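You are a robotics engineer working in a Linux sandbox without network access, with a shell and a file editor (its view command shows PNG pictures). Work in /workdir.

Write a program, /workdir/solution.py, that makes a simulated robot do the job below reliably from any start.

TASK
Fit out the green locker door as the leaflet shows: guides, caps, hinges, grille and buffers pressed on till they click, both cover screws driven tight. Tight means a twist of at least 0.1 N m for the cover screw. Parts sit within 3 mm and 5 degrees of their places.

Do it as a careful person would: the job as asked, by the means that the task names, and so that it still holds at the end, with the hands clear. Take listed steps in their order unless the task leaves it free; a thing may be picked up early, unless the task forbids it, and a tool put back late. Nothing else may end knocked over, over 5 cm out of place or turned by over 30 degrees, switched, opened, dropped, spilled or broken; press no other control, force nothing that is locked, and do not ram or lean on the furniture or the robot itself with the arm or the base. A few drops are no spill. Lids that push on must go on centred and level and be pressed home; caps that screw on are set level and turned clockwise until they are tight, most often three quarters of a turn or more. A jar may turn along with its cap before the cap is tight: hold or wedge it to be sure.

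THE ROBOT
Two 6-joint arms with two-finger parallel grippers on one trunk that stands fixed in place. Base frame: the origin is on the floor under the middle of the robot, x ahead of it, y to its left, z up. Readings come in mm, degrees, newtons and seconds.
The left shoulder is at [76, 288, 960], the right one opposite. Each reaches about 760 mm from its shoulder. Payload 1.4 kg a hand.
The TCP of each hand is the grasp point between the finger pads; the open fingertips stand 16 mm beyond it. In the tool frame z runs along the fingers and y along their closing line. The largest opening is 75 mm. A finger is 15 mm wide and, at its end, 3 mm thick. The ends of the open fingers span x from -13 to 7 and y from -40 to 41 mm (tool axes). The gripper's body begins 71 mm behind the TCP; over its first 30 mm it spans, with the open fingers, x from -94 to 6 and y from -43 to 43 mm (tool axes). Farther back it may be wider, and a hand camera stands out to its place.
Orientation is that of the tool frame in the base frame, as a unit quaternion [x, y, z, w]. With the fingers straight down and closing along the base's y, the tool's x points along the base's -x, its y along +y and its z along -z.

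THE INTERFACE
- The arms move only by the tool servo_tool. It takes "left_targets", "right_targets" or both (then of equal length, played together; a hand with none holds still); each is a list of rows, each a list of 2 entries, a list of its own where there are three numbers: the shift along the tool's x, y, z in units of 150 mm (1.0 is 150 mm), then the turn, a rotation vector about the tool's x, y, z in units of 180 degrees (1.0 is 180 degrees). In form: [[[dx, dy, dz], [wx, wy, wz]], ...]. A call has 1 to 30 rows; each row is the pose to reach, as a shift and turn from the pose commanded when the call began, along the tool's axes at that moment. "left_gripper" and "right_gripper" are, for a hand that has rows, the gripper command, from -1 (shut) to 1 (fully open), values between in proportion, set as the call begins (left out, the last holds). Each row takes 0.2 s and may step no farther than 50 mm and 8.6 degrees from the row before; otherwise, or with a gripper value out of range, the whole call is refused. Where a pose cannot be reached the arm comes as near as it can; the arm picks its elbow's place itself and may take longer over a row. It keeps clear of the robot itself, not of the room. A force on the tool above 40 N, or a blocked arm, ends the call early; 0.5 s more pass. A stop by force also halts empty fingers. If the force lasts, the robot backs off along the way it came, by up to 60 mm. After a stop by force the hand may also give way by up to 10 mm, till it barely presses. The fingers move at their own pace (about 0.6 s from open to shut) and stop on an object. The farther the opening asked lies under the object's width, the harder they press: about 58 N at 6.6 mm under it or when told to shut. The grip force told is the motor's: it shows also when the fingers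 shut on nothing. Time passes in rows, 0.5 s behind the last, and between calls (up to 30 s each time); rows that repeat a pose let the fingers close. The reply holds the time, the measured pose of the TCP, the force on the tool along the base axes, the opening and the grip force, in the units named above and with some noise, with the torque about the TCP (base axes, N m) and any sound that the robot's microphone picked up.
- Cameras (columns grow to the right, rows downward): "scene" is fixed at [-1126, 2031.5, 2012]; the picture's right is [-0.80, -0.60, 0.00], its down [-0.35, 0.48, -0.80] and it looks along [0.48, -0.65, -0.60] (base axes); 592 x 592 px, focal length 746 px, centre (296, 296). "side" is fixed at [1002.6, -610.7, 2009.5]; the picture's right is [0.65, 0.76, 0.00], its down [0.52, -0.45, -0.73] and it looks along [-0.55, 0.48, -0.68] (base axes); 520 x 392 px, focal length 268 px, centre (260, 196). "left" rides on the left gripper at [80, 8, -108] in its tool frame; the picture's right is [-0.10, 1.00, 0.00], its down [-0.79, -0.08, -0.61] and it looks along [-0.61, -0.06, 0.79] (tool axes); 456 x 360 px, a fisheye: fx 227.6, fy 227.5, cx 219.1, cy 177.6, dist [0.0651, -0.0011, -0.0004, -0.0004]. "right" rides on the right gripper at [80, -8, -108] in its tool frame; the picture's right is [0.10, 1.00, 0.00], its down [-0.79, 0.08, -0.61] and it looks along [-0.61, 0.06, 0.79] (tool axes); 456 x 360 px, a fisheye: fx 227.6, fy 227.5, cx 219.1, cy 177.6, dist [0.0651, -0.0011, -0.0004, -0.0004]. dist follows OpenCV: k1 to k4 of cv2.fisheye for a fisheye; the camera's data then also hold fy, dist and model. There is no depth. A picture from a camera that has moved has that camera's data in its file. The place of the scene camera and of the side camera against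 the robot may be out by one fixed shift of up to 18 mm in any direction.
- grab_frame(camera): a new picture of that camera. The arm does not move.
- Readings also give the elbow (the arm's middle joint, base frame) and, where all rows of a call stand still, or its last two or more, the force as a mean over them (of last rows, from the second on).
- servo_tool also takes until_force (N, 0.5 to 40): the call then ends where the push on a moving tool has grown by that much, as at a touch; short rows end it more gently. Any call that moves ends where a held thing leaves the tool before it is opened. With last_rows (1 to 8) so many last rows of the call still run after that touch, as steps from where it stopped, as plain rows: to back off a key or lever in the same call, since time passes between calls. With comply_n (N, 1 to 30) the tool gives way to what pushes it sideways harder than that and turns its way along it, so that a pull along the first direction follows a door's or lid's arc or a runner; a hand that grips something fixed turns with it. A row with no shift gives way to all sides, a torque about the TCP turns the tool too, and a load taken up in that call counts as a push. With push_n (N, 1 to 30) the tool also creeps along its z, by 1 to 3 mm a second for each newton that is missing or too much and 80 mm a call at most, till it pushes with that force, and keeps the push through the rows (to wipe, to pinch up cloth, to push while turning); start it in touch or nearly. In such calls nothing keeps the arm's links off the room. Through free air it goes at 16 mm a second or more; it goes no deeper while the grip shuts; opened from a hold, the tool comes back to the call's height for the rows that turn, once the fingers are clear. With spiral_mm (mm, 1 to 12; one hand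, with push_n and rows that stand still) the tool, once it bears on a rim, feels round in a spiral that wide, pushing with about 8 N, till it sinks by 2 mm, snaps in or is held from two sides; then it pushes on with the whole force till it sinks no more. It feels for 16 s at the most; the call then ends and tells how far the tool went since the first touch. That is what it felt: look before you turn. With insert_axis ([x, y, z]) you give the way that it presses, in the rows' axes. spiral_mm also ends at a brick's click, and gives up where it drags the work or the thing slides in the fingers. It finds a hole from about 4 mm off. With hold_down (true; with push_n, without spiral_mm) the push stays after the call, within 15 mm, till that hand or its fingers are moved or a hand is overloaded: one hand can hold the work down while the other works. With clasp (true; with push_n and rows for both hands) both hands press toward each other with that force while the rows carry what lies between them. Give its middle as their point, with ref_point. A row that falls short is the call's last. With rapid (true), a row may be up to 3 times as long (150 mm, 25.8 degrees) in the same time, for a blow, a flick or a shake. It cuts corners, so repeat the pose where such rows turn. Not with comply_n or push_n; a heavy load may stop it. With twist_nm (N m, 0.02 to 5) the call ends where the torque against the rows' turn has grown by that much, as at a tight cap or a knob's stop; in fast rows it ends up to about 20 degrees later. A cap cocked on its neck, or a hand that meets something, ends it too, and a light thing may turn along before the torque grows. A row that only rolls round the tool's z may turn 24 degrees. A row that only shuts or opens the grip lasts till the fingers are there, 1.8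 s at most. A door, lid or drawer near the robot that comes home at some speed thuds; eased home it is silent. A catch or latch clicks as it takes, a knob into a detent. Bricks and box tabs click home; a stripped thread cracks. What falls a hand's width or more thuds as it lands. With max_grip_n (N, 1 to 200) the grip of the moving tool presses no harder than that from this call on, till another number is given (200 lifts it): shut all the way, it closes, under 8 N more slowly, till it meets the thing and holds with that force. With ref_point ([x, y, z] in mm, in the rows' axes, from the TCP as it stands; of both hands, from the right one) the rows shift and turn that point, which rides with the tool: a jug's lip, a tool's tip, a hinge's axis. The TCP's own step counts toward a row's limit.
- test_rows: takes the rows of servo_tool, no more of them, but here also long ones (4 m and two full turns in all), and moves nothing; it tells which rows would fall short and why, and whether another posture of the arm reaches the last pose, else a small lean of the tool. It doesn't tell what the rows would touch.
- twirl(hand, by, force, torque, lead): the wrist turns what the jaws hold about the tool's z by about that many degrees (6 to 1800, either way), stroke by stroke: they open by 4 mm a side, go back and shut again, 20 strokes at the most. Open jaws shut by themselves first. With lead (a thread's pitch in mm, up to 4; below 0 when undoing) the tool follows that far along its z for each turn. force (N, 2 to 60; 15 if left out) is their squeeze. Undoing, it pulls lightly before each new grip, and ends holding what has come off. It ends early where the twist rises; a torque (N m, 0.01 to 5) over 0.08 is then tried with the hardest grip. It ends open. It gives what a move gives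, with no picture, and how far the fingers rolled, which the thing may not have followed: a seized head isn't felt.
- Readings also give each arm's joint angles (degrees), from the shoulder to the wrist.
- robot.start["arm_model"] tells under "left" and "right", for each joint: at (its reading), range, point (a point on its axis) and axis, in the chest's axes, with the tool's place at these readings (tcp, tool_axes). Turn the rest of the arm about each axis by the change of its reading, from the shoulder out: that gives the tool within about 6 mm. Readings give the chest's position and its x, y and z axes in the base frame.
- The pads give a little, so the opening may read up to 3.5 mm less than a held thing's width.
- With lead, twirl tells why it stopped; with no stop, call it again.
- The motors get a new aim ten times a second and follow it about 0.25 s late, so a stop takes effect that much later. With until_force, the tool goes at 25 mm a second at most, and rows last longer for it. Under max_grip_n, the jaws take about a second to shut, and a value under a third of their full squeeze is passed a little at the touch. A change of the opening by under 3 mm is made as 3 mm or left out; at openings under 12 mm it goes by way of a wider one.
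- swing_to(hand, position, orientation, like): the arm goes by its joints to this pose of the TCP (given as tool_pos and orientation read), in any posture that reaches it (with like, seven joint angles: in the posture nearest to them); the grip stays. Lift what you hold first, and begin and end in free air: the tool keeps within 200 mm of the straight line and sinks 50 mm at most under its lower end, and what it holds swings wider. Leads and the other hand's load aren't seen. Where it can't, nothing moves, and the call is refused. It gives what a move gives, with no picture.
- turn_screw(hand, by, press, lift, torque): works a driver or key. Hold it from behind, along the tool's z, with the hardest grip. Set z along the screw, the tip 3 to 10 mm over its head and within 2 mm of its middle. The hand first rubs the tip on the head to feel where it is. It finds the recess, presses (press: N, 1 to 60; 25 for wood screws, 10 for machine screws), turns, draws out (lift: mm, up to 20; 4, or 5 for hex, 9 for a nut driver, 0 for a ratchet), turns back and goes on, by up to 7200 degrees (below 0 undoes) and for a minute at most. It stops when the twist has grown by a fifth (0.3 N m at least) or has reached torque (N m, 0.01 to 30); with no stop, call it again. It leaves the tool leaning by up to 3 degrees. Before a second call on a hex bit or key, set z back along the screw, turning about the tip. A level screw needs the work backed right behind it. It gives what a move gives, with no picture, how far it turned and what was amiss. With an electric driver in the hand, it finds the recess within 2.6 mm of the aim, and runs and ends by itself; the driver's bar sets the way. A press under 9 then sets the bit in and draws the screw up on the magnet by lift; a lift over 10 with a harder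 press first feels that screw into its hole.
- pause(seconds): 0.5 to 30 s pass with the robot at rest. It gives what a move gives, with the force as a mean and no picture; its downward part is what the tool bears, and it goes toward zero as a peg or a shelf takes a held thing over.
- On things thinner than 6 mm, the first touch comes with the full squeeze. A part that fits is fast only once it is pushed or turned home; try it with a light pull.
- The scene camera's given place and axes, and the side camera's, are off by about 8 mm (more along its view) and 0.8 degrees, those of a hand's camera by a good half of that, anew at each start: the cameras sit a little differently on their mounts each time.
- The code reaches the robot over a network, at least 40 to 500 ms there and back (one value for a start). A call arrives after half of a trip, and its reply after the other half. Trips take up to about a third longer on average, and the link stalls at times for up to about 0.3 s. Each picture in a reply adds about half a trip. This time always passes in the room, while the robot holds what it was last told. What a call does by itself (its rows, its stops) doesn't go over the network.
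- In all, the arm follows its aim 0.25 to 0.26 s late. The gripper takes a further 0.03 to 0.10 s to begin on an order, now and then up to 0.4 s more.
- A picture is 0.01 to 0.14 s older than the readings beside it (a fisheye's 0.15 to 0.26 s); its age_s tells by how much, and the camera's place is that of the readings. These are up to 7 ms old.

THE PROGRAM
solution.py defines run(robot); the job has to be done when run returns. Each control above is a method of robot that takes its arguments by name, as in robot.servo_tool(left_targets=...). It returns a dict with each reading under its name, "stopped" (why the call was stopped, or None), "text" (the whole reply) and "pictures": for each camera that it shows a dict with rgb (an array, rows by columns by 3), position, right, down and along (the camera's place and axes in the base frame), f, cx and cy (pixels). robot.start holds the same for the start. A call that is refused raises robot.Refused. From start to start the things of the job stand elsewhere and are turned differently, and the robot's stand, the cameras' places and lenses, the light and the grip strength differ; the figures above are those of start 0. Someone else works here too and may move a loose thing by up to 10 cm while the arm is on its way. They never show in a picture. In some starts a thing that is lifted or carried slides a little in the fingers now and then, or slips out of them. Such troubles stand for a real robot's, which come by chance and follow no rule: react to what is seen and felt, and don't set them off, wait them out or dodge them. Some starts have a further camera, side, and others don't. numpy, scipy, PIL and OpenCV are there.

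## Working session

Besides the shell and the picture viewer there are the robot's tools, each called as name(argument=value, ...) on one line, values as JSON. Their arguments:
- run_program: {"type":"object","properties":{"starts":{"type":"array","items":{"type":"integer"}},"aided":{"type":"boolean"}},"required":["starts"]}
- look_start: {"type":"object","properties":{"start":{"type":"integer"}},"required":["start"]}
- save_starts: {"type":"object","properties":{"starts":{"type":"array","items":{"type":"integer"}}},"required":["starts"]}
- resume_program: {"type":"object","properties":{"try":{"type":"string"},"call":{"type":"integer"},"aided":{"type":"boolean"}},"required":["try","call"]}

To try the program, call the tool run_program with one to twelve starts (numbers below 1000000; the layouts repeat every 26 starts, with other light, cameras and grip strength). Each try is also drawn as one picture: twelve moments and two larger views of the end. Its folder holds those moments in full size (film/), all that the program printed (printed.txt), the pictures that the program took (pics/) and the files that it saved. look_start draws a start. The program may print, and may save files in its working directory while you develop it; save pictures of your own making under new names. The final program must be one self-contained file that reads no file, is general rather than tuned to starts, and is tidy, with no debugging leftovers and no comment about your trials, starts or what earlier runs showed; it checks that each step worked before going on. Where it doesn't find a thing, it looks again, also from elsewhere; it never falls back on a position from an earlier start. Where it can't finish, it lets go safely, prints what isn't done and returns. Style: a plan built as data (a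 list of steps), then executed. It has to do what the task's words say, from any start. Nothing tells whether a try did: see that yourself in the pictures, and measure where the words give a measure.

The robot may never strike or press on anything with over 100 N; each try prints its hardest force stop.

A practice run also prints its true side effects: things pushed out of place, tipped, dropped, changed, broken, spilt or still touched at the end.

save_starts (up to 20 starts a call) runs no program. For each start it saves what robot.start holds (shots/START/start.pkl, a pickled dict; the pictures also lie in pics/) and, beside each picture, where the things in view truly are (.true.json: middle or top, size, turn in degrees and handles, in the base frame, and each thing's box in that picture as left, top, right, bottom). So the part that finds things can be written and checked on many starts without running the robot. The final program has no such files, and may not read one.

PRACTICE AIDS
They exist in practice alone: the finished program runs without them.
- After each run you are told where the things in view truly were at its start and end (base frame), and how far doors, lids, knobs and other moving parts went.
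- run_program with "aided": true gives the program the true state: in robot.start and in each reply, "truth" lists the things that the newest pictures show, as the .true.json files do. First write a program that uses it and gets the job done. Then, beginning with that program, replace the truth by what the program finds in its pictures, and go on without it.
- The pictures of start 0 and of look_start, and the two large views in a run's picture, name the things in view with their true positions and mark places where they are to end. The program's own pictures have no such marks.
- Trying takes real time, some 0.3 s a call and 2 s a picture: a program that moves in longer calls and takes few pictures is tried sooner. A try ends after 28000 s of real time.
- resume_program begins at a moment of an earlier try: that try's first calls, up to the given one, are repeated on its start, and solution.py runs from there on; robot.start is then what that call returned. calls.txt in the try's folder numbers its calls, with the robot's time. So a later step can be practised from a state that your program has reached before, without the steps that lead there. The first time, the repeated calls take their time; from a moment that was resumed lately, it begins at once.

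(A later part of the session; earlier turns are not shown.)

```bash
cd /workdir; cat src/80_plan.py; cat src/50_arm.py
```

```text
# ---------------------------------------------------------------- the job

@dataclass(frozen=True)
class Step:
    """A part goes to a place on the door, perhaps into a frame or onto another part.

    It is pushed with some force, and may be set down with a lean where the arms are short."""
    name: str
    place: tuple = ()
    heading: float = 0
    push: float = 6
    clicks: bool = False
    lean: float = 0
    framed: bool = False
    on: str | None = None
    action: str = "fit"

    @property
    def seat(self):
        return frame(np.add(self.place, FLOOR * Z), self.heading * Z)

    @property
    def pressed_in_hand(self):
        return self.clicks and self.name not in PRESS_POINTS

    def goals(self):
        """The poses in which the part may be let go, each with a cost."""
        corners, goals = KINDS[self.name].model.corners, [(self.seat, 0)]
        for lean in np.arange(4, self.lean + 1, 4):
            pose = self.seat @ frame(turn=-lean * Y)
            goals.append((shifted(pose, (FLOOR - carry(pose, corners)[:, 2].min()) * Z), 0.2 + lean * 0.04))
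        return goals


PLAN = [
    Step("far parts", action="gather"),
    Step("lock case", (LOCK, 0, 0)),
    Step("follower", (LOCK, 0, 0)),
    Step("barrel", (LOCK, 22, 0)),
    Step("dead bolt", (LOCK, -26, 4.2)),
    Step("rod guide", (LOCK - 15, 135, 0), push=20, clicks=True),
    Step("rod guide", (LOCK + 15, -135, 0), push=20, clicks=True),
    Step("latch rod", (LOCK - 15, 0, 14), on="follower"),
    Step("latch rod", (LOCK + 15, 0, 14), heading=180, on="follower"),
    Step("follower", action="square"),
    Step("lock cover", (LOCK, 0, 0.6)),
    Step("cover screw", (LOCK, 68, 25.6), push=3),
    Step("cover screw", (LOCK, -68, 25.6), push=3),
    Step("cover screw", (LOCK, 68, 25.6), action="drive"),
    Step("cover screw", (LOCK, -68, 25.6), action="drive"),
    Step("grille", (76, 0, 0), push=22, clicks=True, lean=40, framed=True),
    Step("hinge", (75.7, 108, 0), push=20, clicks=True),
    Step("hinge", (75.7, -108, 0), push=20, clicks=True),
    Step("stiffener", (22, 0, 0), lean=16),
    Step("push cap", (22, 141.8, 2), push=18, clicks=True),
    Step("push cap", (22, -141.8, 2), push=18, clicks=True),
    Step("buffer", (-92, 103, 0), push=18, clicks=True),
    Step("buffer", (-92, -103, 0), push=18, clicks=True),
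]


def run(robot):
    fitter, left = Fitter(robot), list(PLAN)
    try:
        fitter.persist(fitter.survey)
        while left:
            fitter.persist(getattr(fitter, left[0].action), left[0])
            left.pop(0)
    except Trouble as trouble:
        print(f"Stopped: {trouble}. Not done:", ", ".join(f"{step.action} {step.name}" for step in left))
    fitter.finish()


# ---------------------------------------------------------------- the arms

FRICTION = np.array([0.04, 0.25, 0.08, 0.45, 0.38, 0.5])
BACKLASH = np.array([0.16, 0.05, 0.03, 0.04, 0.08, 0.08])
STICKINESS = np.array([0.3, 0.6, 0.3, 2.5, 2.5, 0.8])
STIFFNESS = np.array([76, 76, 76, 3, 3, 3.0])
BEARING = (0.15, 0.3, 0.45, 0.6, 0.72, 0.84, 0.93, 1, 1, 1, 1, 0.75, 0.5, 0.25, 0, 0, 0)
JOINT_SCATTER = np.array([0.1, 0.05, 0.05, 0.08, 0.12, 0.12])
POSE_SCATTER = np.diag([0.4, 0.4, 0.4, 0.1, 0.1, 0.1]) ** 2
ERROR_SPREADS = np.r_[1, 1.5, 1.5, 3, 2, 2.5, 2, 2, 3, 0.5, 0.7, 0.4, 15, 15, 15, 0.6, 1, 2, 0.04, 0.1, 0.3, 1, [0.4] * 6]
WIDEST = 75.0
TOUCH = 13.0
STRUT = unit((44, 0, 240))
LEVEL = np.array([1, 1, 0, 0, 0, 1])


class Trouble(Exception):
    """The job cannot go on."""


class Mishap(Trouble):
    """A move did not go as it should, and may be tried again."""


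class Arm:
    """An arm with its hand. It learns from the hand's pictures where it truly stands in the kit's frame."""

    def __init__(self, robot, hand):
        self.robot, self.hand = robot, hand
        self.base = np.eye(4)
        self.errors, self.doubt = np.zeros(len(ERROR_SPREADS)), np.diag(ERROR_SPREADS ** 2)
        self.sightings = []
        self.drag, self.slack, self.residue = np.zeros(6), np.zeros(6), np.zeros(6)
        self.joints = joint_angles(hand, robot.start)
        self.read(robot.start)
        picture = robot.start["pictures"][hand]
        self.lens = Lens(picture)
        self.mount = inverse(self.read_pose) @ camera_pose(picture)
        self.cast = np.array([0, -0.06, 4.8], np.float32)
        self.load, self.parked, self.clicked = None, False, False

    def read(self, reply):
        self.reply = reply
        self.gap = reply[f"{self.hand}_finger_gap"]
        self.force = np.array(reply[f"{self.hand}_contact_force"])
        self.read_pose = frame(reply[f"{self.hand}_tool_pos"],
                               Rotation.from_quat(reply[f"{self.hand}_orientation"]).as_matrix())
        joints = joint_angles(self.hand, reply)
        tool, points, axes = forward(self.hand, joints)
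        slopes = jacobian(tool, points, axes)[:3]
        joints += slopes.T @ np.linalg.solve(slopes @ slopes.T + 0.5 * np.eye(3), self.read_pose[:3, 3] - tool[:3, 3])
        self.slack = np.clip(self.slack - (joints - self.joints), -BACKLASH, BACKLASH)
        self.residue = self.residue * np.exp(-np.abs(joints - self.joints).max() / 60)
        self.joints = joints

    def predict(self, joints, slack):
        """The true pose of the hand at these joint readings, and its slopes by the errors of the arm."""
        zero, mount, base, sag, play = np.split(self.errors, (6, 12, 18, 22))
        torques = gravity_torques(*forward(self.hand, joints))
        tool, points, axes = forward(self.hand, joints + zero + np.r_[0, sag, 0] * torques + (1 + play) * slack)
        stand = nudged(self.base, base, carry(self.base, shoulder(self.hand)))
        pose = stand @ tool @ frame(mount[:3], mount[3:])
        slopes = jacobian(pose, carry(stand, points), axes @ stand[:3, :3].T)
        return pose, np.c_[slopes, lever(np.zeros(3), pose[:3, :3]), lever(pose[:3, 3] - carry(stand, shoulder(self.hand))),
                           (slopes * torques)[:, 1:5], slopes * slack]

    @property
    def pose(self):
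        return nudged(self.predict(self.joints, self.slack)[0], self.residue)

    def uncertainty(self):
        slopes = self.predict(self.joints, self.slack)[1]
        return slopes @ self.doubt @ slopes.T + scatter(slopes)

    def learn(self, pose, information):
        """Take in a pose of the hand that a picture gave, with what the picture alone says about it."""
        slopes = self.predict(self.joints, self.slack)[1]
        weight = np.linalg.inv(np.eye(6) + information @ scatter(slopes)) @ information
        pull = np.linalg.solve(self.uncertainty(), offset(pose, self.pose))
        measured = nudged(pose, np.linalg.solve(information + 1e-2 * np.eye(6), pull))
        self.sightings = self.sightings[:16] + self.sightings[16:][-30:] + [(self.joints, self.slack, measured, weight)]
        for _ in range(3 if len(self.sightings) < 4 else 1):
            total, push = np.diag(ERROR_SPREADS ** -2.0), -self.errors / ERROR_SPREADS ** 2
            for joints, slack, seen, trust in self.sightings:
                expected, slopes = self.predict(joints, slack)
                miss = offset(seen, expected)
                trust = trust / (1 + miss @ trust @ miss / 40 * (len(self.sightings) >= 4))
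                total, push = total + slopes.T @ trust @ slopes, push + slopes.T @ trust @ miss
            self.doubt = np.linalg.inv(total)
            self.errors = self.errors + self.doubt @ push
        expected, slopes = self.predict(self.joints, self.slack)
        loose = JOINT_SCATTER ** 2 * (slopes[:, :6].T @ np.linalg.solve(scatter(slopes), offset(pose, expected)))
        self.slack = np.clip(self.slack + loose, -BACKLASH, BACKLASH)
        self.residue = offset(pose, self.predict(self.joints, self.slack)[0])

    def forget(self, joints):
        self.sightings = [sighting for sighting in self.sightings if sighting[0] is not joints]

    def outward(self, spot):
        """The level way from the arm's upright axis to a spot."""
        return (spot - carry(self.base, shoulder(self.hand) + 60 * X) - self.errors[12:15]) * (1, 1, 0)

    def reach(self, poses):
        """Joint readings for these true poses, roughly, and how far inside the arm's range they lie."""
        zero, mount, base, sag, _ = np.split(self.errors, (6, 12, 18, 22))
        stand = nudged(self.base, base, carry(self.base, shoulder(self.hand)))
        return solve(self.hand, inverse(stand) @ poses @ inverse(frame(mount[:3], mount[3:])),
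                     zero + np.r_[0, sag, 0] * [0, 13, 6.5, 0.5, 0, 0])

    def joints_for(self, pose):
        """The joint readings that bring the hand from where it is to this true pose."""
        aim = pose
        for _ in range(2):
            joints = self.reach(aim)[0]
            aim = nudged(aim, offset(pose, nudged(self.predict(joints, self.slack)[0], self.residue)))
        joints = self.reach(aim)[0]
        slack = np.clip(self.slack - (joints - self.joints) * 2, -BACKLASH, BACKLASH)
        return joints - (slack - self.slack) * (1 + self.errors[22:])

    def call(self, rows, opening=None, **options):
        """Move through these poses, given from the present one. False if a push or a twist was stopped."""
        if opening is not None:
            options[f"{self.hand}_gripper"] = float(np.clip(2 * opening / WIDEST - 1, -1, 1))
        rows = [[(row[:3, 3] / 150).tolist(), (rotvec(row) / 180).tolist()] for row in rows]
        try:
            self.read(self.robot.servo_tool(**{f"{self.hand}_targets": rows}, **options))
        except self.robot.Refused as refusal:
            raise Mishap(str(refusal)) from refusal
        trace(self, rows, options)  #DBG
        self.parked, self.clicked = False, self.clicked or "snap" in self.reply["text"].partition("heard:")[2]
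        if self.reply["stopped"] and not options.keys() & {"twist_nm", "push_n"}:
            raise Mishap(self.reply["stopped"])
        return not self.reply["stopped"]

    def follow(self, path, still=1, **options):
        """Go through these joint readings, one to a row, leading each joint by its friction."""
        for first in range(0, len(path), 24):
            aim, last, rows = forward(self.hand, self.joints + FRICTION * self.drag)[0], self.joints, [np.eye(4)]
            for joints in path[first:first + 24]:
                self.drag, last = np.clip(self.drag + (joints - last) / 0.08, -1, 1), joints
                rows.append(inverse(aim) @ forward(self.hand, joints + FRICTION * self.drag)[0])
            steps = [blend(a, b, k / n) for a, b in itertools.pairwise(rows)
                     for n in [rows_between(a, b, 49, 8.4)] for k in range(1, n + 1)]
            steps += steps[-1:] * still * (first + 24 >= len(path))
            if not self.call(steps[:30], **options):
                return False
        return True

    def glide(self, pose, speed=60, **options):
        """Go along a straight line to a true pose, at about this many mm a second."""
        start = self.pose
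        shares = eased(rows_between(start, pose, speed / 5, min(5, speed / 15)))
        return self.follow([self.joints_for(blend(start, pose, share)) for share in shares], **options)

    def rise(self, shift):
        """Get clear of what was touched. The arm's springs may take up much of the first move."""
        goal = shifted(self.pose, shift)
        for _ in range(3):
            if offset(goal, self.pose)[2] > 6:
                self.glide(goal, 40, still=3)

    def swing(self, *stops, **options):
        """Go by the joints through these readings."""
        path = []
        for start, end in itertools.pairwise((self.joints, *stops)):
            poses = [forward(self.hand, joints)[0] for joints in np.linspace(start, end, 9)]
            rows = max(rows_between(a, b, 38 / 8, 6.5 / 8) for a, b in itertools.pairwise(poses))
            path += [start + (end - start) * share for share in eased(rows)]
        return self.follow(path, **options)

    def creep(self, aim, shift=(0, 0, 0), span=40):
        """Take one small step: on by this shift, and part of the way to the aim that the last step missed.

        The sticky wrist joints are spared, unless a miss in heading matters for a load of this span."""
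        weights = np.r_[1, 1, 1, 0.7, 0.7, np.radians(span)]
        slopes = self.predict(self.joints, self.slack)[1][:, :6] * weights[:, None]
        step = 0.7 * np.linalg.solve(slopes.T @ slopes + np.diag(STICKINESS ** 2), slopes.T @ (weights * offset(aim, self.pose)))
        step += self.reach(shifted(aim, shift))[0] - self.reach(aim)[0]
        step -= (np.clip(self.slack - 2 * step, -BACKLASH, BACKLASH) - self.slack) * (1 + self.errors[22:])
        step[2] = max(step[2], min(0, ELBOW_STRAIGHT + LEAST_BEND - 1 - self.joints[2]))
        self.drag = np.clip(self.drag + step / FRICTION, -1, 1)
        row = inverse(forward(self.hand, self.joints)[0]) @ forward(self.hand, self.joints + step)[0]
        count = rows_between(np.eye(4), row, 6, 3)
        self.call([blend(np.eye(4), row, (k + 1) / count) for k in range(count)])

    def ease_to(self, aim, span=40, up=Z):
        """Come down on a pose in small steps, each of which corrects the last. Gives the height at which it ends."""
        height = offset(self.pose, aim)[:3] @ up
        for above, below in itertools.pairwise(np.linspace(height, 0, int(abs(height) / 1.6) + 2)):
            if self.force[2] < TOUCH:
                self.creep(shifted(aim, above * up), (below - above) * up, span)
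        for _ in range(3):
            if self.force[2] < TOUCH and np.linalg.norm(offset(self.pose, aim)[:3] * (1, 1, 0.6)) > 0.9:
                self.creep(aim, span=span)
        log("   eased", offset(self.pose, aim), "TOUCH" * int(self.force[2] >= TOUCH))  #DBG
        return offset(self.pose, aim)[2]

    def wait(self, rows=1, **options):
        return self.call([np.eye(4)] * rows, **options)

    def downward(self, force):
        """The options that make a move press straight down with this force."""
        return {"push_n": float(force), "insert_axis": (-self.pose[2, :3]).tolist()}

    def push(self, force, rows=8, **options):
        return self.wait(rows, **self.downward(min(force, 33 * np.cos(np.radians(strut(self.pose))))), **options)

    def bear(self, force, point):
        """Press straight down at a point of the tool's frame, and let up again.

        Each joint's spring is wound up by its own share of the load, so that the soft wrist neither gives way nor slides."""
        tool, points, axes = forward(self.hand, self.joints)
        wound = -force * jacobian(tool @ frame(point), points, axes)[2] / STIFFNESS
        with contextlib.suppress(Mishap):
            self.call([inverse(tool) @ forward(self.hand, self.joints + share * wound)[0] for share in BEARING])

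    def wipe(self, goal):
        """Slide the hand to a pose while it presses lightly, asking for more till the soft wrist has truly followed."""
        start, asked, gain = self.pose, np.zeros(6), 1.0
        for _ in range(9 + rows_between(start, goal, 7, 90)):
            before, step = self.pose, offset(goal, self.pose) * LEVEL
            if within(step, 0.8, 1.5) or step[:2] @ offset(goal, start)[:2] < 0:
                break
            step[:2] *= min(gain, 7 / (np.linalg.norm(step[:2]) + 1e-6))
            self.glide(nudged(before, step), 10, still=2, **self.downward(2))
            followed = offset(self.pose, before)[:2] @ step[:2] > 0.4 * step[:2] @ step[:2]
            asked, gain = asked + step, 1.0 if followed else 1.7 * gain
        log("   wiped", offset(goal, start), offset(self.pose, start), asked)  #DBG
        excess = (asked - offset(self.pose, start)) * LEVEL
        if not within(excess, 4, 4):
            self.glide(nudged(self.pose, -0.6 * excess), 25, **self.downward(2))


def strut(tools):
    """The slant of the line from the soft wrist to the fingertips. A hand that presses down pushes along it."""
    return np.degrees(np.arccos(-tools[..., 2, :3] @ STRUT))


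def scatter(slopes):
    return POSE_SCATTER + slopes[:, :6] * JOINT_SCATTER ** 2 @ slopes[:, :6].T


def rows_between(a, b, shift, turn):
    step = offset(b, a)
    return max(1, int(np.ceil(max(np.linalg.norm(step[:3]) / shift, np.linalg.norm(step[3:]) / turn))))


def eased(rows):
    """Shares of a way, row by row, with no step longer than one of so many even ones; it starts and ends softly."""
    steps = np.r_[[0.5] * (rows > 2), np.ones(rows - (rows > 1)), [0.5, 0.15] if rows > 1 else []]
    return np.cumsum(steps) / steps.sum()


def camera_pose(picture):
    return squared(frame(picture["position"], np.array([picture["right"], picture["down"], picture["along"]]).T))
```

```bash
cd /workdir; cat src/25_kinds.py; cat src/60_bench.py; cat dev/ed.py; cat dev/wrap.py
```

```text
# ---------------------------------------------------------------- kinds of parts

ROUND = [frame(turn=Z * angle) for angle in range(0, 360, 15)]
HALF_TURN = ROUND[::12]


class Pinch(NamedTuple):
    """A point between the pads, their closing line, the width there, a cost, and where on the pads (x, z, cost) it may lie."""
    centre: tuple
    axis: np.ndarray
    width: float
    cost: float
    pads: tuple = ((0, 2, 0), (0, 7, 0.05), (0, 10.5, 0.15), (0, 13, 0.35), (3.5, 13, 0.55), (-3, 13, 0.55))


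class Kind:
    """A kind of part: its shape, its main paint, the turns that leave it as it was, where it can be pinched and how far it gives there."""

    def __init__(self, name, paint, symmetry=ROUND[:1], pinches=(), give=0.8):
        self.name, self.model, self.paint, self.symmetry, self.give = name, SHAPES[name], paint, symmetry, give
        self.pinches = [Pinch(*pinch) for pinch in pinches]
        self.cell = float(np.clip(self.model.radius / 20, 1.5, 4))
        self.filling = self.model.filling(0.7 * self.cell)
        self.centre, self.bulk, self.tumbles = self.filling.mean(0), ConvexHull(self.model.corners).area, bool(pinches)
        self.skin = np.concatenate([solid.edge_points(8) for solid in self.model.solids])
        self.faint = paint == "steel" and self.model.radius < 15

    def apart(self, a, b):
        """The least step between two poses of such a part, about its centre."""
        steps = [offset(a @ turn @ frame(self.centre), b @ frame(self.centre)) for turn in self.symmetry]
        step = min(steps, key=lambda step: np.linalg.norm(step[3:]))
        if self.symmetry is ROUND:
            step[3:] = rotvec(turn_onto(b[:3, 2], a[:3, 2]))
        return step

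    def rests(self):
        """The poses in which it lies still with its centre over the origin, each with the tilt that would tip it."""
        if not self.tumbles:
            return [(frame(-self.centre * (1, 1, 0) - self.model.low[2] * Z), 90)]
        found, corners = [], self.model.corners - self.centre
        if self.symmetry is ROUND:
            sides = np.array(list(itertools.product(BOTH, BOTH)))
            corners = np.array([(*side * np.hypot(x, y).round(2), z) for x, y, z in self.model.corners for side in sides]) - self.centre * Z
        for *down, height in np.unique(np.round(ConvexHull(corners).equations, 4), axis=0) * (1, 1, 1, -1):
            pose = frame(height * Z, turn_onto(down, -Z))
            points = carry(pose, corners)
            inset = cv2.pointPolygonTest(cv2.convexHull(points[points[:, 2] < 0.1, :2].astype(np.float32)), (0, 0), True)
            found.append((pose @ frame(-self.centre), np.degrees(np.arctan2(inset, height))))
        rests = []
        for pose, steadiness in sorted(found, key=lambda rest: -rest[1]):
            if steadiness > -4 and all(angle_between(pose[2, :3], (other @ turn)[2, :3]) > 30
                                      for other, _ in rests for turn in self.symmetry):
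                rests.append((pose, steadiness))
        return rests

    def twins(self, pose):
        """The poses in which it would look much the same."""
        poses = [pose]
        for axis in (Z, X, Y):
            other = pose @ nudged(np.eye(4), np.r_[0, 0, 0, 180 * axis], self.model.middle)
            if self.tumbles and all(np.linalg.norm(self.apart(other, each)[3:]) > 10 for each in poses):
                poses.append(other)
        return poses[1:]

    def headings(self, rest, step):
        """The rest turned about the upright in steps of about so many degrees, but for turns that change nothing."""
        same = sum(angle_between(rest[2, :3], (rest @ turn)[2, :3]) < 1 for turn in self.symmetry)
        return [frame(turn=Z * angle) @ rest for angle in np.linspace(0, 360 / same, max(1, round(360 / same / step)), False)]


KINDS = {kind.name: kind for kind in (
    Kind("lock case", "steel", pinches=[((0, y, 8), X, 50, abs(y) / 60) for y in (0, 18, -18)]),
    Kind("barrel", "brass", pinches=[((0, 0, 19), X, 15.2, 0), ((0, 0, 12), X, 15.2, 0), ((0, 5.4, 19), Y, 26.1, 0.15),
                                     ((0, 0, 12.7), Z, 25.7, 0.2)]),
    Kind("follower", "brass", HALF_TURN, [((0, 0, 23), Y, 8, 0), ((0, 0, 9), Y, 15, 0.1), ((0, 0, 20.5), X, 35, 0.4)]),
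    Kind("dead bolt", "slate", pinches=[((-8, 0, 18), Y, 11.6, 0), ((-8, 0, 18), X, 13.3, 0.05), ((0, 0, 6.5), Y, 14, 0.1),
                                        ((0, 0, 5.5), X, 38, 0.2), ((-8, 0, 11.7), Z, 23.5, 0.2)]),
    Kind("rod guide", "white", HALF_TURN, [((0, 0, 13), X, 26, 0), ((0, 0, 19), X, 26, 0), ((0, 0, 11), Y, 15.6, 0.1)]),
    Kind("latch rod", "steel", [np.eye(4), frame(4 * Z, 180 * Y)],
         [((0, y, 4.3), X, 10, abs(y - 75) / 150) for y in (35, 50, 85, 100)]),
    Kind("lock cover", "green", HALF_TURN, [((0, y, 25), X, 56, abs(y) / 80) for y in (0, 22, -22)]),
    Kind("cover screw", "steel", ROUND, [((0, 0, 15.7), X, 10.5, 0), ((0, 0, 7), X, 6, 0.3)]),
    Kind("grille", "cream", HALF_TURN, [((0, y, 13.5), X, 35.6, abs(y) / 60) for y in (0, 18, -18)]),
    Kind("hinge", "steel", pinches=[((14.5, 0, 19.5), Y, 58, 0), ((14.5, 0, 19.5), X, 12.6, 0.3),
                                    *[((14.5, 0, 19.5), rot(-slant * Y) @ X, 12.6, 0.45) for slant in (24, 36)],
                                    ((-2, 0, 1.7), Y, 52, 1.0, [(5.2, 15.2, 0)])]),
    Kind("stiffener", "steel", HALF_TURN, [((0, y, 13), X, 25.6, abs(y) / 80) for y in (0, 25, -25)]),
    Kind("push cap", "rubber", ROUND, [((0, 0, 10.5), X, 15.8, 0), ((0, 0, 9.6), Z, 19.3, 0.3)]),
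    Kind("buffer", "red", ROUND, [((0, 0, 11), X, 14, 0), ((0, 0, 15), X, 14, 0.05), ((0, 0, 11), Z, 22, 0.1)], 3.5),
    Kind("screwdriver", "amber"),
    Kind("leaflet", "print"),
)}


# ---------------------------------------------------------------- what the cameras see

CLEAR_OF_HAND = ((0, 0), (456, 280))


@dataclass(eq=False)
class Part:
    kind: Kind
    pose: np.ndarray
    score: float = 0.0
    merit: float = 0.0
    sharpness: float = 0.0
    level: bool = False
    sure: bool = True
    seen_close: bool = False
    fitted: bool = False
    seat: np.ndarray | None = None
    host: "Part | None" = None

    @property
    def body(self):
        return self.kind.model, self.pose

    @property
    def centre(self):
        return carry(self.pose, self.kind.centre)

    @property
    def plainness(self):
        """Its merit, less where that rests on few pixels."""
        return self.merit * np.sqrt(np.clip(self.score / 35, 0, 1))


class View:
    """A picture from a hand, with the pose and the opening of that hand."""

    def __init__(self, arm, picture):
        self.arm, self.lens, self.pose, self.gap = arm, arm.lens, arm.pose, arm.gap
        self.joints, self.slack = arm.joints, arm.slack
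        self.images = {1: picture["rgb"].astype(np.float32)}

    def image(self, scale):
        if scale not in self.images:
            self.images[scale] = cv2.resize(self.images[1], None, fx=1 / scale, fy=1 / scale, interpolation=cv2.INTER_AREA)
        return self.images[scale]

    @property
    def camera(self):
        return self.pose @ self.arm.mount

    def blind(self):
        """Where the hand, or the edge of the lens, hides the room."""
        hidden = self.draw([], None, 1, 1).label[RIM:-RIM, RIM:-RIM] > 0
        hidden[CLEAR_OF_HAND[1][1] - 20:] = True
        hidden |= self.lens.table(1, 1)[2, RIM:-RIM, RIM:-RIM] < np.cos(np.radians(60))
        return cv2.dilate(hidden.astype(np.uint8), np.ones((7, 7))) > 0

    def sees(self, points):
        u, v = np.clip(self.project(points), 0, self.lens.size - 1).astype(int).T
        return ~self.blind[v, u] & (np.minimum(np.minimum(u, v), self.lens.size[0] - 1 - u) > 0)

    def project(self, points):
        return self.lens.project(carry(inverse(self.camera), points))

    def plan(self, values, grid):
        """Values of the pixels, summed into the cells of a grid in the room."""
        pixels = self.project(grid).astype(np.float32)
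        (a, b), (c, d) = np.moveaxis(np.gradient(pixels, axis=(0, 1)), -1, 1)
        return (cv2.remap(values, pixels, None, cv2.INTER_LINEAR).T * np.abs(a * d - b * c).T).T

    def draw(self, bodies, window, scale=1, fine=2):
        """A drawing of these bodies, and after them the hand."""
        eye = inverse(self.camera)
        bodies = bodies + gripper_bodies(self.arm.hand, self.pose, self.gap)
        return Drawing(self.lens, [(model, eye @ pose) for model, pose in bodies], window, scale, fine)

    def window(self, model, pose, margin=8):
        pixels = self.project(carry(pose, model.outline))
        return pixels.min(0) - margin, pixels.max(0) + margin


def fit_mount(arm, views):
    """Find how the camera sits on its hand, from the fingers in its pictures."""
    given, step = nudged(arm.mount, np.array([0, 0, 0, 0, 0.5, 0])), np.zeros(6)
    for scale in (8, 4, 4, 2, 2, 1, 1):
        arm.mount = nudged(given, step)
        found = [(view.draw([], CLEAR_OF_HAND, scale).marks(view.image(scale), [1, 2]), frame((0, view.gap / 2, 0)))
                 for view in views]
        step, _ = least_squares(lambda x: np.concatenate(
            [marks.errors(arm.lens, inverse(nudged(given, x)) @ pose) for marks, pose in found]) / (1 + len(views)),
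            [5, 4, 5, 0.3, 0.3, 0.3], step)
    arm.mount = nudged(given, step)


def fit_view(view, landmarks, others, prior, scales):
    """Move the view's pose till the landmarks lie where the picture shows them. Gives the information and the share that agree."""
    guess, step = view.pose, np.zeros(6)
    for scale in scales:
        marks = view.draw(landmarks + others, CLEAR_OF_HAND, scale).marks(view.image(scale), range(len(landmarks)))

        def errors(x):
            return marks.errors(view.lens, inverse(nudged(guess, x) @ view.arm.mount) @ landmarks[0][1]) / 3

        step, information = least_squares(errors, prior, step, knee=0.8)
        view.pose = nudged(guess, step)
    return information, np.sum(np.abs(errors(step)) < 0.6) / (len(marks.spreads) + 10)


def fit_body(model, guess, views, others, prior, scales):
    """The pose near the guess at which the views show a body; others(view) lists what else is there.

    The body's size is left a little free, so that it does not decide how far away the body is."""
    middle, step = carry(guess, model.middle), np.zeros(7)
    prior = block_diag(prior if np.ndim(prior) == 2 else np.diag(np.square(prior)), 1.5 ** 2)
    for scale in scales:
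        pose, found = nudged(guess, step[:6], middle), []
        for view in views:
            drawing = view.draw([(model, pose)] + others(view), view.window(model, pose, 4 + 2 * scale), scale)
            found.append((view.lens, inverse(view.camera), drawing.marks(view.image(scale), [0])))

        def errors(x):
            moved = nudged(guess, x[:6], middle) @ frame(-model.middle * x[6] / 100, np.eye(3) * (1 + x[6] / 100))
            return np.concatenate([marks.errors(lens, eye @ moved) / 2 for lens, eye, marks in found])

        step, _ = least_squares(errors, prior, step, knee=1.2, rounds=3)
    log("      size %.1f" % step[6]) if len(views) == 1 and 0 else 0  #DBG
    return nudged(guess, step[:6], middle)


def level_grid(low, high, cell, height):
    grid = np.moveaxis(np.mgrid[low[0]:high[0]:cell, low[1]:high[1]:cell], 0, -1)
    return np.dstack([grid, np.broadcast_to(height, grid.shape[:2])])


def best_rectangle(plan, grid, low, high, headings):
    """The most that a rectangle can cover of a plan, and its pose there."""
    cell, best = grid[1, 0, 0] - grid[0, 0, 0], []
    around = np.moveaxis(np.mgrid[-40:41, -40:41], 0, -1) * cell
    for heading in headings:
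        spots = around @ rot(heading * Z)[:2, :2]
        inside = ((spots > low) & (spots < high)).all(-1).astype(np.float32)
        scores = cv2.filter2D(plan, -1, inside, borderType=cv2.BORDER_CONSTANT)
        best.append((scores.max(), frame(grid[np.unravel_index(scores.argmax(), scores.shape)], heading * Z)))
    return max(best, key=first)


def find_kit(views):
    """The pose of the kit, in the frame of the views, at which the door best covers the green in their pictures."""
    masks, found = [], []
    for view in views:
        red, green, blue = np.moveaxis(cv2.blur(view.image(1) + 8, (3, 3)), -1, 0)
        masks.append(np.clip((green / np.maximum(red, blue) - 1.06) * 20, -1, 1) * ~view.blind)
    for height in range(670, 870, 10):
        grid = level_grid((150, -600), (950, 600), 6, height)
        plan = sum(view.plan(mask, grid) for view, mask in zip(views, masks))
        found.append(best_rectangle(plan, grid, DOOR.low[:2], DOOR.high[:2], range(-32, 33, 4)))
    score, pose = max(found, key=first)
    return shifted(pose, -DOOR.middle) if score > 8000 else None
import glob
def path(p): return p if p.startswith('/') else glob.glob('/workdir/src/'+p+'*')[0]
def sub(p,*pairs):
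    p=path(p)
    s=open(p).read()
    for a,b in zip(pairs[::2],pairs[1::2]):
        assert s.count(a)==1,(p,s.count(a),a)
        s=s.replace(a,b)
    open(p,'w').write(s)
def between(p,a,b,new):
    p=path(p)
    s=open(p).read();i=s.index(a);j=s.index(b,i) if b else len(s)
    open(p,'w').write(s[:i]+new+s[j:])
import sys; sys.path.insert(0,'/workdir/dev')
import lib,dbg
def run(robot):
    dbg.dev_run(robot)
```

```bash
cd /workdir; cat src/64_finding.py
```

```text
# ---------------------------------------------------------------- finding parts

LANDMARKS = [(DOOR, np.eye(4)), (BOARD, np.eye(4))]
FURNITURE = LANDMARKS + [(TABLE_TOP, np.eye(4))]
WORKTOP = (-330, -640), (330, 640)
# A tone is the log of red over green, of blue over green and of brightness.
# Each paint has a mean tone, a spread, and a rate at which it gets warmer in the shade.
PAINTS = {name: np.array(numbers, np.float32) for name, numbers in {
    "wood": (0.15, -0.19, -0.08, 0.03, 0.04, 0.25, 0.05), "brown": (0.19, -0.19, -0.4, 0.055, 0.06, 0.45, 0.05),
    "green": (-0.23, -0.145, -0.05, 0.04, 0.04, 0.4, 0.08), "table": (0.0, 0.0, 0.0, 0.022, 0.028, 0.27, 0.02),
    "pin": (-0.21, -0.11, -0.1, 0.08, 0.06, 0.35, 0.05), "paper": (0.03, -0.05, 0.3, 0.035, 0.045, 0.4, 0.05),
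    "steel": (-0.005, 0.025, 0.28, 0.025, 0.035, 0.38, 0.06), "white": (0.025, -0.015, 0.35, 0.02, 0.03, 0.4, 0.12),
    "brass": (0.1, -0.52, -0.1, 0.09, 0.1, 0.42, 0.36), "cream": (0.055, -0.16, 0.22, 0.025, 0.04, 0.42, 0.2),
    "slate": (0.025, 0.02, -0.75, 0.055, 0.07, 0.36, 0.1), "rubber": (0.05, -0.02, -1.2, 0.065, 0.085, 0.38, 0.1),
    "red": (0.98, -0.1, -0.75, 0.12, 0.07, 0.42, 0.1), "amber": (0.5, -0.72, -0.55, 0.09, 0.2, 0.25, 0.3),
    "black": (0.07, -0.12, -0.7, 0.08, 0.14, 0.5, 0.05), "shade": (0.06, -0.08, -0.55, 0.08, 0.1, 0.55, 0.05),
    "print": (-0.02, -0.05, 0.0, 0.09, 0.07, 0.45, 0.0), "hand": (0.03, -0.04, -1.0, 0.06, 0.07, 0.35, 0.0),
    "void": (0.0, 0.0, 0.0, 0.1, 0.1, 0.6, 0.0)}.items()}
SURE, ANYTHING, SLACK, ROUGH = 2.0, 1.5, 0.9, 0.05


class Ground(Relief):
    """What loose parts can lie on: the furniture and the parts that are fitted."""

    def __init__(self, fitted=()):
        super().__init__(FURNITURE + list(fitted), *WORKTOP, TABLE - 1)
        self.plateaus = copy.copy(self)
        self.plateaus.heights = cv2.morphologyEx(np.maximum(self.heights, TABLE), cv2.MORPH_OPEN, np.ones((25, 25)))

    def level(self, spots):
        """The height around these spots, but for pins, rims and walls."""
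        return self.plateaus.at(spots)

    def laid(self, kind, pose, spot):
        """The pose shifted so that the part lies with its centre over the spot."""
        pose = shifted(pose, (spot - carry(pose, kind.centre)) * (1, 1, 0))
        return shifted(pose, -Z * self.clearance(carry(pose, kind.filling)))

    def rested(self, kind, pose):
        """The pose to which a part would sink and tip."""
        leans = np.mgrid[-4:5, -4:5, 0:1].reshape(3, -1).T
        centre = carry(pose, kind.centre)
        for step in (4, 0.9, 0.2):
            turns = Rotation.from_rotvec(leans * step, degrees=True).as_matrix()
            sinks = self.clearance((carry(pose, kind.filling) - centre) @ turns.swapaxes(1, 2) + centre)
            pose = nudged(pose, np.r_[0, 0, 0, leans[np.argmax(sinks - 1e-4 * np.abs(leans).sum(1))] * step], centre)
        return self.laid(kind, pose, centre)


GROUND = Ground()


def likelihood(tones, paint):
    """The log of how likely these tones are for a paint."""
    red, blue, light = np.moveaxis(tones - paint[..., :3], -1, 0)
    red_spread, blue_spread, light_spread, warming = np.moveaxis(paint[..., 3:], -1, 0)
    grain = np.clip(1 - 0.9 * light, 0.85, 2.2)
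    hue = ((red + 0.4 * warming * light) / red_spread) ** 2 + ((blue - warming * light) / blue_spread) ** 2
    return (-3.5 * np.log1p((hue / grain ** 2 + (light / light_spread) ** 2) / 4)
            - np.log(red_spread * blue_spread * light_spread * grain))


def widened(mask, size):
    return cv2.dilate(mask.astype(np.uint8), np.ones((size, size))) > 0


class Evidence:
    """What a view says about things that lie there besides the known bodies."""

    def __init__(self, view, bodies, ground=GROUND):
        self.view, self.bodies, self.ground = view, list(bodies), ground
        self.logs = np.log(view.image(1) + 12)
        self.tones = np.dstack([self.logs[..., 0] - self.logs[..., 1], self.logs[..., 2] - self.logs[..., 1], self.logs.mean(-1)])
        self.known, self.heights, self.trust = np.zeros((3, *view.blind.shape), np.float32)
        drawing = view.draw(self.bodies, None, 1, 1)
        paints = np.array(drawing.paints)
        tops = [drawing.inner((paints == name)[drawing.label]) & ~view.blind for name in ("wood", "green", "table")]
        tinted = np.concatenate([self.tones[top] - PAINTS[name][:3] for top, name in zip(tops, ("wood", "green"))])
        if len(tinted) > 2000:
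            view.arm.cast = np.median(tinted, 0)
        self.tones -= view.arm.cast
        self.expect(drawing, np.ones(view.blind.shape, bool))
        for top, name, level, tight in zip(tops, ("wood", "green", "table"), (0, FLOOR, TABLE),
                                           ((0.03, 0.035, 0.08), (0.03, 0.03, 0.08), (0.02, 0.025, 0.045))):
            flat = top & (np.abs(self.heights - level) < 0.1) & (self.trust == 1)
            bare = self.open_ground(flat) if name == "table" else flat
            lighter = (self.tones - self.smooth(bare, PAINTS[name][:3], PAINTS[name][3:6]))[flat]
            shaded = np.maximum(self.known[flat] - np.where(lighter[:, 2] > 0, 2.5, 1), ANYTHING)
            self.known[flat] = np.maximum(likelihood(lighter, np.r_[0, 0, 0, tight, 0]), shaded)

    def expect(self, drawing, mask):
        """Take what a drawing shows at these pixels as known."""
        area, label = drawing.area, drawing.inner(drawing.label)
        names, paint = np.unique(drawing.paints, return_inverse=True)
        known, square = np.full(label.shape, ANYTHING, np.float32), np.ones((3, 3))
        for index in np.unique(paint[label]):
            mine = widened(paint[label] == index, 3)
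            known[mine] = np.maximum(known[mine], likelihood(self.tones[area][mine], PAINTS[names[index]]))
        edges = cv2.morphologyEx(drawing.group[label].astype(np.float32), cv2.MORPH_GRADIENT, square) > 0
        trust = np.where(edges, 0.5, 1) * ~self.view.blind[area] * (label > 0)
        heights = self.view.camera[2, 3] + drawing.inner(np.tensordot(self.view.camera[2, :3], drawing.rays, 1) / drawing.nearness)
        for old, new in ((self.known, known), (self.trust, trust), (self.heights, heights)):
            old[area][mask] = new[mask]

    def add(self, body):
        drawing = self.view.draw([body] + self.bodies, self.view.window(*body, 3), 1, 1)
        mine = widened(drawing.inner(drawing.owner[drawing.label] == 0), 3)
        self.expect(drawing, mine)
        self.trust[drawing.area][mine] *= 0.3
        self.bodies.append(body)

    def open_ground(self, flat):
        """The wide stretches of a flat top that no sharp edge fences off."""
        slope = np.hypot(*np.gradient(cv2.GaussianBlur(self.tones[..., 2], (0, 0), 1.2)))
        calm = cv2.erode((flat & (slope < 0.02)).astype(np.uint8), np.ones((3, 3)))
        _, patch, sizes, _ = cv2.connectedComponentsWithStats(calm, connectivity=4)
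        return (calm > 0) & (sizes[patch, cv2.CC_STAT_AREA] > 0.3 * sizes[1:, cv2.CC_STAT_AREA].max(initial=0))

    def smooth(self, flat, mean, spread):
        """The tone of a flat top around each pixel, with its soft shadows but without what lies on it."""
        tones, flat = self.tones[1::4, 1::4], flat[1::4, 1::4]
        local = np.broadcast_to(mean, tones.shape)
        for width, share in ((10, 1), (5, 0.6), (2.5, 0.4), (1.5, 0.25)):
            weight = flat * np.exp(-0.5 * (((tones - local) / (spread * (1, 1, share))) ** 2).sum(-1))
            sums = cv2.GaussianBlur(np.dstack([(tones - local) * weight[..., None], weight]).astype(np.float32), (0, 0), width)
            local = local + sums[..., :3] / (sums[..., 3:] + 0.03)
        return cv2.resize(local, self.tones.shape[1::-1])

    def odds(self, paint, top):
        """For each pixel, the odds that this paint shows there on something no higher than the top."""
        odds = np.clip(likelihood(self.tones, PAINTS[paint]) - self.known, -SURE, SURE) * self.trust
        odds[(odds < 0) & (self.heights > top + 8)] *= 0.3
        return odds

    def colours(self, body, paint):
        """How much better the colours are explained with this body, the pixels that it takes, and how dark its holes are."""
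        drawing = self.view.draw([body] + self.bodies, self.view.window(*body, 5), 1, 1)
        label = drawing.inner(drawing.label)
        mine = drawing.owner[label] == 0
        tones, trust, known = (values[drawing.area] for values in (self.tones, self.trust, self.known))
        inside = np.tanh((likelihood(tones[mine], np.array([PAINTS[name] for name in drawing.paints])[label[mine]]) - known[mine]) / (2 * SURE))
        ring = widened(mine, 9) & ~widened(mine, 3)
        around = np.tanh((likelihood(tones[ring], PAINTS[paint]) - known[ring]) / (2 * SURE))
        pits = mine & (np.array(drawing.paints) == "black")[label] & (trust > 0)
        rims = mine & widened(pits, 5) & ~pits
        depth = np.tanh((tones[rims, 2].mean() - tones[pits, 2].mean() - 0.17) / 0.15) if rims.any() else 0
        return inside @ trust[mine] - np.maximum(around - 0.2, 0) @ trust[ring], trust[mine].sum(), depth * min(pits.sum(), 40) ** 0.5

    def edges(self, body):
        """How much better the edges are explained with this body, and the tiles that its edges cross."""
        window = self.view.window(*body, 2)
        drawing, empty = self.view.draw([body] + self.bodies, window), self.view.draw(self.bodies, window)
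        crossed = drawing.by_tile(sum(drawing.inner(border) for border in drawing.borders([0])))
        chosen = np.nonzero((crossed > 0) & (drawing.by_tile(self.view.blind[drawing.area]) < 0.5))
        if not len(chosen[0]):
            return 0.0, 0
        image = 60 * self.logs
        return (empty.misfit(image, chosen) - drawing.misfit(image, chosen)).sum(), len(chosen[0])


def paint_plans(evidence, paints, grid):
    """For each paint, how well the views agree on it just above each cell of the ground."""
    best = -np.inf
    for height in (4, 14):
        level, total = np.dstack([grid[..., :2], evidence[0].ground.level(grid) + height]), 0
        for each in evidence:
            total += each.view.plan(np.dstack([~each.view.blind * np.float32(1)] + [each.odds(paint, height) for paint in paints]), level)
        best = np.maximum(best, total[..., 1:] / (total[..., :1] + 4))
    return dict(zip(paints, np.moveaxis(np.maximum(best, -0.2), -1, 0)))


def likely_spots(kind, plan, grid, count):
    """The peaks of a paint's plan, at the size of this kind of part."""
    width, spots = np.median(kind.model.high - kind.model.low), []
    plan = cv2.GaussianBlur(plan, (0, 0), np.clip(width / 4, 2.5, 10) / (grid[1, 0, 0] - grid[0, 0, 0]))
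    while len(spots) < count and plan.max() > 0.02:
        spots.append(grid[np.unravel_index(plan.argmax(), plan.shape)])
        plan[np.linalg.norm(grid - spots[-1], axis=-1) < np.clip(kind.model.radius * 0.9, 18, 45)] = 0
    return spots


def best_views(evidence, points, count):
    """The views that show the points largest, from different sides if they can."""
    middle, chosen = points.mean(0), []
    worth = {each: each.view.sees(points).mean() / np.linalg.norm(each.view.camera[:3, 3] - middle) ** 2 for each in evidence}
    while len(chosen) < count and max(worth.values()) > 0:
        chosen.append(max(worth, key=worth.get))
        for each in worth:
            apart = angle_between(each.view.camera[:3, 3] - middle, chosen[-1].view.camera[:3, 3] - middle)
            worth[each] *= (each is not chosen[-1]) * min(1, 0.4 + apart / 40)
    return chosen


def outlines(kind, evidence, poses, spot, reach):
    """For each pose, the shift within reach at which the part's outline best covers its paint, and how well."""
    cell, level = kind.cell, evidence[0].ground.level(spot)
    half, slide = int((kind.model.radius * 1.15 + 25) / cell), int(reach / cell)
    grid = level_grid(spot - (half + slide) * cell, spot + (half + slide + 0.5) * cell, cell, level)
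    plans = np.dstack([each.view.plan(each.odds(kind.paint, level), grid) for each in evidence])
    plans = np.maximum(plans, plans / 2).astype(np.float32)
    worth = np.array([SURE * each.view.plan(each.trust, grid[half:, half:][:2 * slide + 2, :2 * slide + 2]).mean() + 0.1 for each in evidence])
    eyes = np.array([each.view.camera[:3, 3] for each in evidence], np.float32)[:, None]
    found = []
    for pose in poses:
        points = carry(pose, kind.filling).astype(np.float32)
        cast = eyes[..., :2] + (points[:, :2] - eyes[..., :2]) * (eyes[..., 2:] - level) / np.maximum(eyes[..., 2:] - points[:, 2:], 20)
        cells = np.clip((cast - spot[:2]) / cell + half + 0.5, 0, 2 * half).astype(int)
        low, high = cells.min((0, 1)), cells.max((0, 1)) + 1
        outline = np.zeros((*(high - low), len(eyes)), np.float32)
        outline[cells[..., 0] - low[0], cells[..., 1] - low[1], np.arange(len(eyes))[:, None]] = 1
        scores = cv2.matchTemplate(plans[low[0]:high[0] + 2 * slide, low[1]:high[1] + 2 * slide], outline, cv2.TM_CCORR)
        shift = (np.array(np.unravel_index(scores.argmax(), scores.shape)) - slide) * cell
        found.append((scores.max(), shifted(pose, (*shift, 0)), scores.max() / (outline.sum((0, 1)) @ worth)))
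    return sorted(found, key=first, reverse=True)


def rough_poses(kind, evidence, spot, count):
    """The most promising poses of a part near a spot."""
    radius, ground = kind.model.radius, evidence[0].ground
    step, rests = np.degrees(2.6 * kind.cell / radius), kind.rests[:1 if radius > 70 else None]
    poses = [ground.laid(kind, pose, spot) for rest, _ in rests for pose in kind.headings(rest, step * 1.5)]
    found = outlines(kind, evidence, poses, spot, max(14, radius * 0.9))
    log("      rough", kind.name, spot, "%.2f" % found[0][2])  #DBG
    if found[0][2] < ROUGH:
        return []
    spot = carry(found[0][1], kind.centre) * (1, 1, 0)
    poses = [pose for rest, _ in kind.rests for pose in kind.headings(rest, step)]
    if radius > 40:
        axis = np.argmax(kind.model.high - kind.model.low)
        poses = [pose for pose in poses if any(abs(pose[:3, axis] @ other[:3, axis]) > np.cos(np.radians(2 * step)) for _, other, _ in found[:6])]
    around = np.array([X, Y, -X, -Y])
    heights = ground.level(spot + around * radius * 0.8)
    slope = (heights > heights.min() + 4) @ around
    if slope.any() and kind.tumbles:
        leans = (20, 40) if radius < 30 else (np.degrees(6 / radius), np.degrees(13 / radius))
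        poses += [frame(turn=np.cross(unit(slope), Z) * lean) @ pose for lean in leans for pose in poses]
    chosen = []
    for _, pose, _ in outlines(kind, evidence, [ground.laid(kind, pose, spot) for pose in poses], spot, 10):
        if len(chosen) < count and all(np.linalg.norm(kind.apart(pose, other)[3:]) > 35 for other in chosen):
            chosen.append(pose)
    return chosen


def judged(kind, pose, evidence):
    """The part at this pose, with how much of the views it explains and how well."""
    colours, pixels, holes = np.sum([each.colours((kind.model, pose), kind.paint) for each in evidence], 0)
    edges, tiles = np.sum([each.edges((kind.model, pose)) for each in evidence], 0)
    sharpness = edges / (tiles + 2)
    mirrors_green = kind.paint == "steel" and (np.abs(carry(pose, kind.centre)) < DOOR.high + 10)[:2].all()
    merit = min(2 * colours / (pixels + 20) + SLACK + 0.35 * mirrors_green, sharpness)
    part = Part(kind, pose, colours / 30 + edges + holes, merit, sharpness)
    part.info = "%d/%.2f/%.2f" % (part.score, 2 * colours / (pixels + 20), edges / (tiles + 2))  #DBG
    return part


def refined(kind, pose, evidence, scales, level=False, freedom=1.0):
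    """The part near this pose that fits the views; a level one only slides and turns about the upright."""
    turn = min(12, 300 / kind.model.radius)
    prior = np.array([6, 6, 4, turn, turn, turn]) * freedom * ((1, 1, 0.1 / freedom, 0.01, 0.01, 1) if level else 1)
    others = {each.view: each.bodies for each in evidence}
    part = judged(kind, fit_body(kind.model, pose, list(others), others.get, prior, scales), evidence)
    part.level = level
    return part


def settled(part, evidence):
    """The part in the nearest pose in which it would lie still, if the views allow that."""
    other = part
    for _ in range(2):
        other = refined(part.kind, evidence[0].ground.rested(part.kind, other.pose), evidence, (1,), True)
    return other if other.score > 0.87 * part.score else part


def ranked(parts):
    return sorted(parts, key=lambda part: -part.score)


def find_near(kind, evidence, spot):
    """The best account of a part of this kind near the spot, or None."""
    radius = kind.model.radius
    around = np.array([X, Y, -X, -Y, 0 * Z]) * min(radius, 80) * 0.6
    evidence = best_views(evidence, spot + around + evidence[0].ground.level(spot) * Z, 4)
    if not evidence:
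        return None
    parts = ranked(refined(kind, pose, evidence, (2, 2, 1)) for pose in rough_poses(kind, evidence, spot, 6 if radius < 45 else 3))
    if not parts or parts[0].merit < 0.3:
        return None
    parts = ranked(refined(kind, part.pose, evidence, (2, 1, 1)) for part in parts[:2])
    still = settled(parts[0], evidence)
    best = ranked([parts[0], still])[0]
    parts = ranked([best] + [refined(kind, pose, evidence, (2, 1, 1)) for pose in kind.twins(best.pose)])
    parts.insert(0, still if parts[0] is best else settled(parts[0], evidence))
    log("   ", kind.name, parts[0].centre.round(), parts[0].level, *["%s t%d" % (p.info, angle_between(p.pose[:3, 2], Z)) for p in parts])  #DBG
    return parts[0]


def overlap(a, b):
    """The share of the smaller of two parts that lies within the other."""
    small, large = sorted((a, b), key=lambda part: part.kind.model.radius)
    return np.mean(large.kind.model.distance(carry(inverse(large.pose) @ small.pose, small.kind.filling[::5])) < 1)


def find_leaflet(evidence):
    """The leaflet: roughly from what hides the table, then from its white margin."""
    kind, grid = KINDS["leaflet"], level_grid((BOARD.high[0] + 24, -600), (330, 600), 6, TABLE)
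    plan = sum(each.view.plan(np.clip(7.5 - each.known, -SURE, SURE) * each.trust, grid) for each in evidence)
    plan /= sum(each.view.plan(each.trust, grid) for each in evidence) + 1
    pose = best_rectangle(plan, grid, (0, -215), (120, 215), range(-20, 21, 2))[1]
    views = [each.view for each in best_views(evidence, carry(pose, kind.filling[::50]), 6)]
    slope = unit((145, 0, 261))
    edge = np.array([4 * Z + y * Y for y in range(-200, 201, 25)] + [4 * Z + up * slope + side * 210 * Y for side in BOTH for up in range(10, 130, 15)])
    inward = np.where(edge[:, 2:] > 4, -np.sign(edge[:, 1:2]) * Y, slope)
    for reach, cell, inset in ((10, 8, 7), (4, 2.5, 4)):
        steps = np.mgrid[-reach:reach + 1, -reach:reach + 1, -5:6].reshape(3, -1).T * (cell, cell, cell / 7)
        poses = np.array([nudged(pose, np.r_[x, y, 0, 0, 0, turn]) for x, y, turn in steps])
        contrast = 0
        for view in views:
            light = np.where(view.blind, np.nan, np.log(view.image(1).sum(-1) + 30))
            inside, outside = (map_coordinates(light, view.project(carry(poses, edge + side * inset * inward)).T[::-1], order=0, cval=np.nan) for side in BOTH)
            contrast += np.nansum(np.clip(inside - outside, -0.2, 0.2), 0)
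        pose = poses[contrast.argmax()]
    return Part(kind, pose)


def find_parts(evidence, names, closer, low=WORKTOP[0], high=WORKTOP[1], plain=0.9):
    """Yields as many of the named parts as the views show, the plainest first. Each one becomes known to the evidence.

    closer(spot) gives more evidence on a doubtful find."""
    found, tried, names, grid = [], [], list(names), level_grid(low, high, 3, 0)
    ground = evidence[0].ground
    taken = Relief(evidence[0].bodies, *WORKTOP, TABLE - 1)

    def account(kind, spot):
        for other, place, part in tried:
            if other is kind and np.linalg.norm(place - spot) < 8:
                return part
        tried.append([kind, spot, find_near(kind, evidence, spot)])
        return tried[-1][2]

    def believed(part):
        rivals = [account(kind, part.centre * (1, 1, 0)) for kind in map(KINDS.get, sorted(set(names)))
                  if kind.bulk > part.kind.bulk and likelihood(PAINTS[part.kind.paint][:3], PAINTS[kind.paint]) > 3]
        part = ranked([part] + [rival for rival in rivals if rival and rival.merit > 0.9 and overlap(rival, part) > 0.3])[0]
        if part.merit > 1.25 or not part.kind.tumbles:
            return part
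        more = closer(part.centre)
        evidence.extend(more)
        better = find_near(part.kind, evidence, part.centre * (1, 1, 0)) if more else part
        for entry in tried:
            entry[2] = better if entry[2] is part else entry[2]
        return better if better and better.plainness > plain else None

    for count, least in ((2, 1.4), (5, 1.25), (6, 0.9), (10, 0.5), (25, 0.5)):
        plans = paint_plans(evidence, sorted({KINDS[name].paint for name in names}), grid) if names else {}
        for kind in sorted((KINDS[name] for name in names), key=lambda kind: -kind.bulk):
            if kind.name not in names or (count < 6 and kind.model.radius < 13 and len(set(names)) > 1):
                continue
            free = (ground.at(grid) >= TABLE) & ~widened(taken.at(grid) > ground.at(grid), 3)
            offers = []
            for spot in likely_spots(kind, plans[kind.paint] * free, grid, count):
                part = account(kind, spot)
                if part and part.merit > least and all(overlap(part, other) < 0.15 for other in found):
                    offers.append(part)
                    if part.merit > 1.4:
                        break
            part = next(filter(None, map(believed, sorted(offers, key=lambda part: -part.merit)[:3])), None)
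            if part:
                found.append(part)
                names.remove(part.kind.name)
                tried = [each for each in tried if np.linalg.norm((each[1] - part.centre)[:2]) > part.kind.model.radius + 20]
                log("found", part.kind.name, part.centre.round(), part.info, part.level)  #DBG
                taken.add(*part.body)
                for each in evidence:
                    each.add(part.body)
                yield part
```

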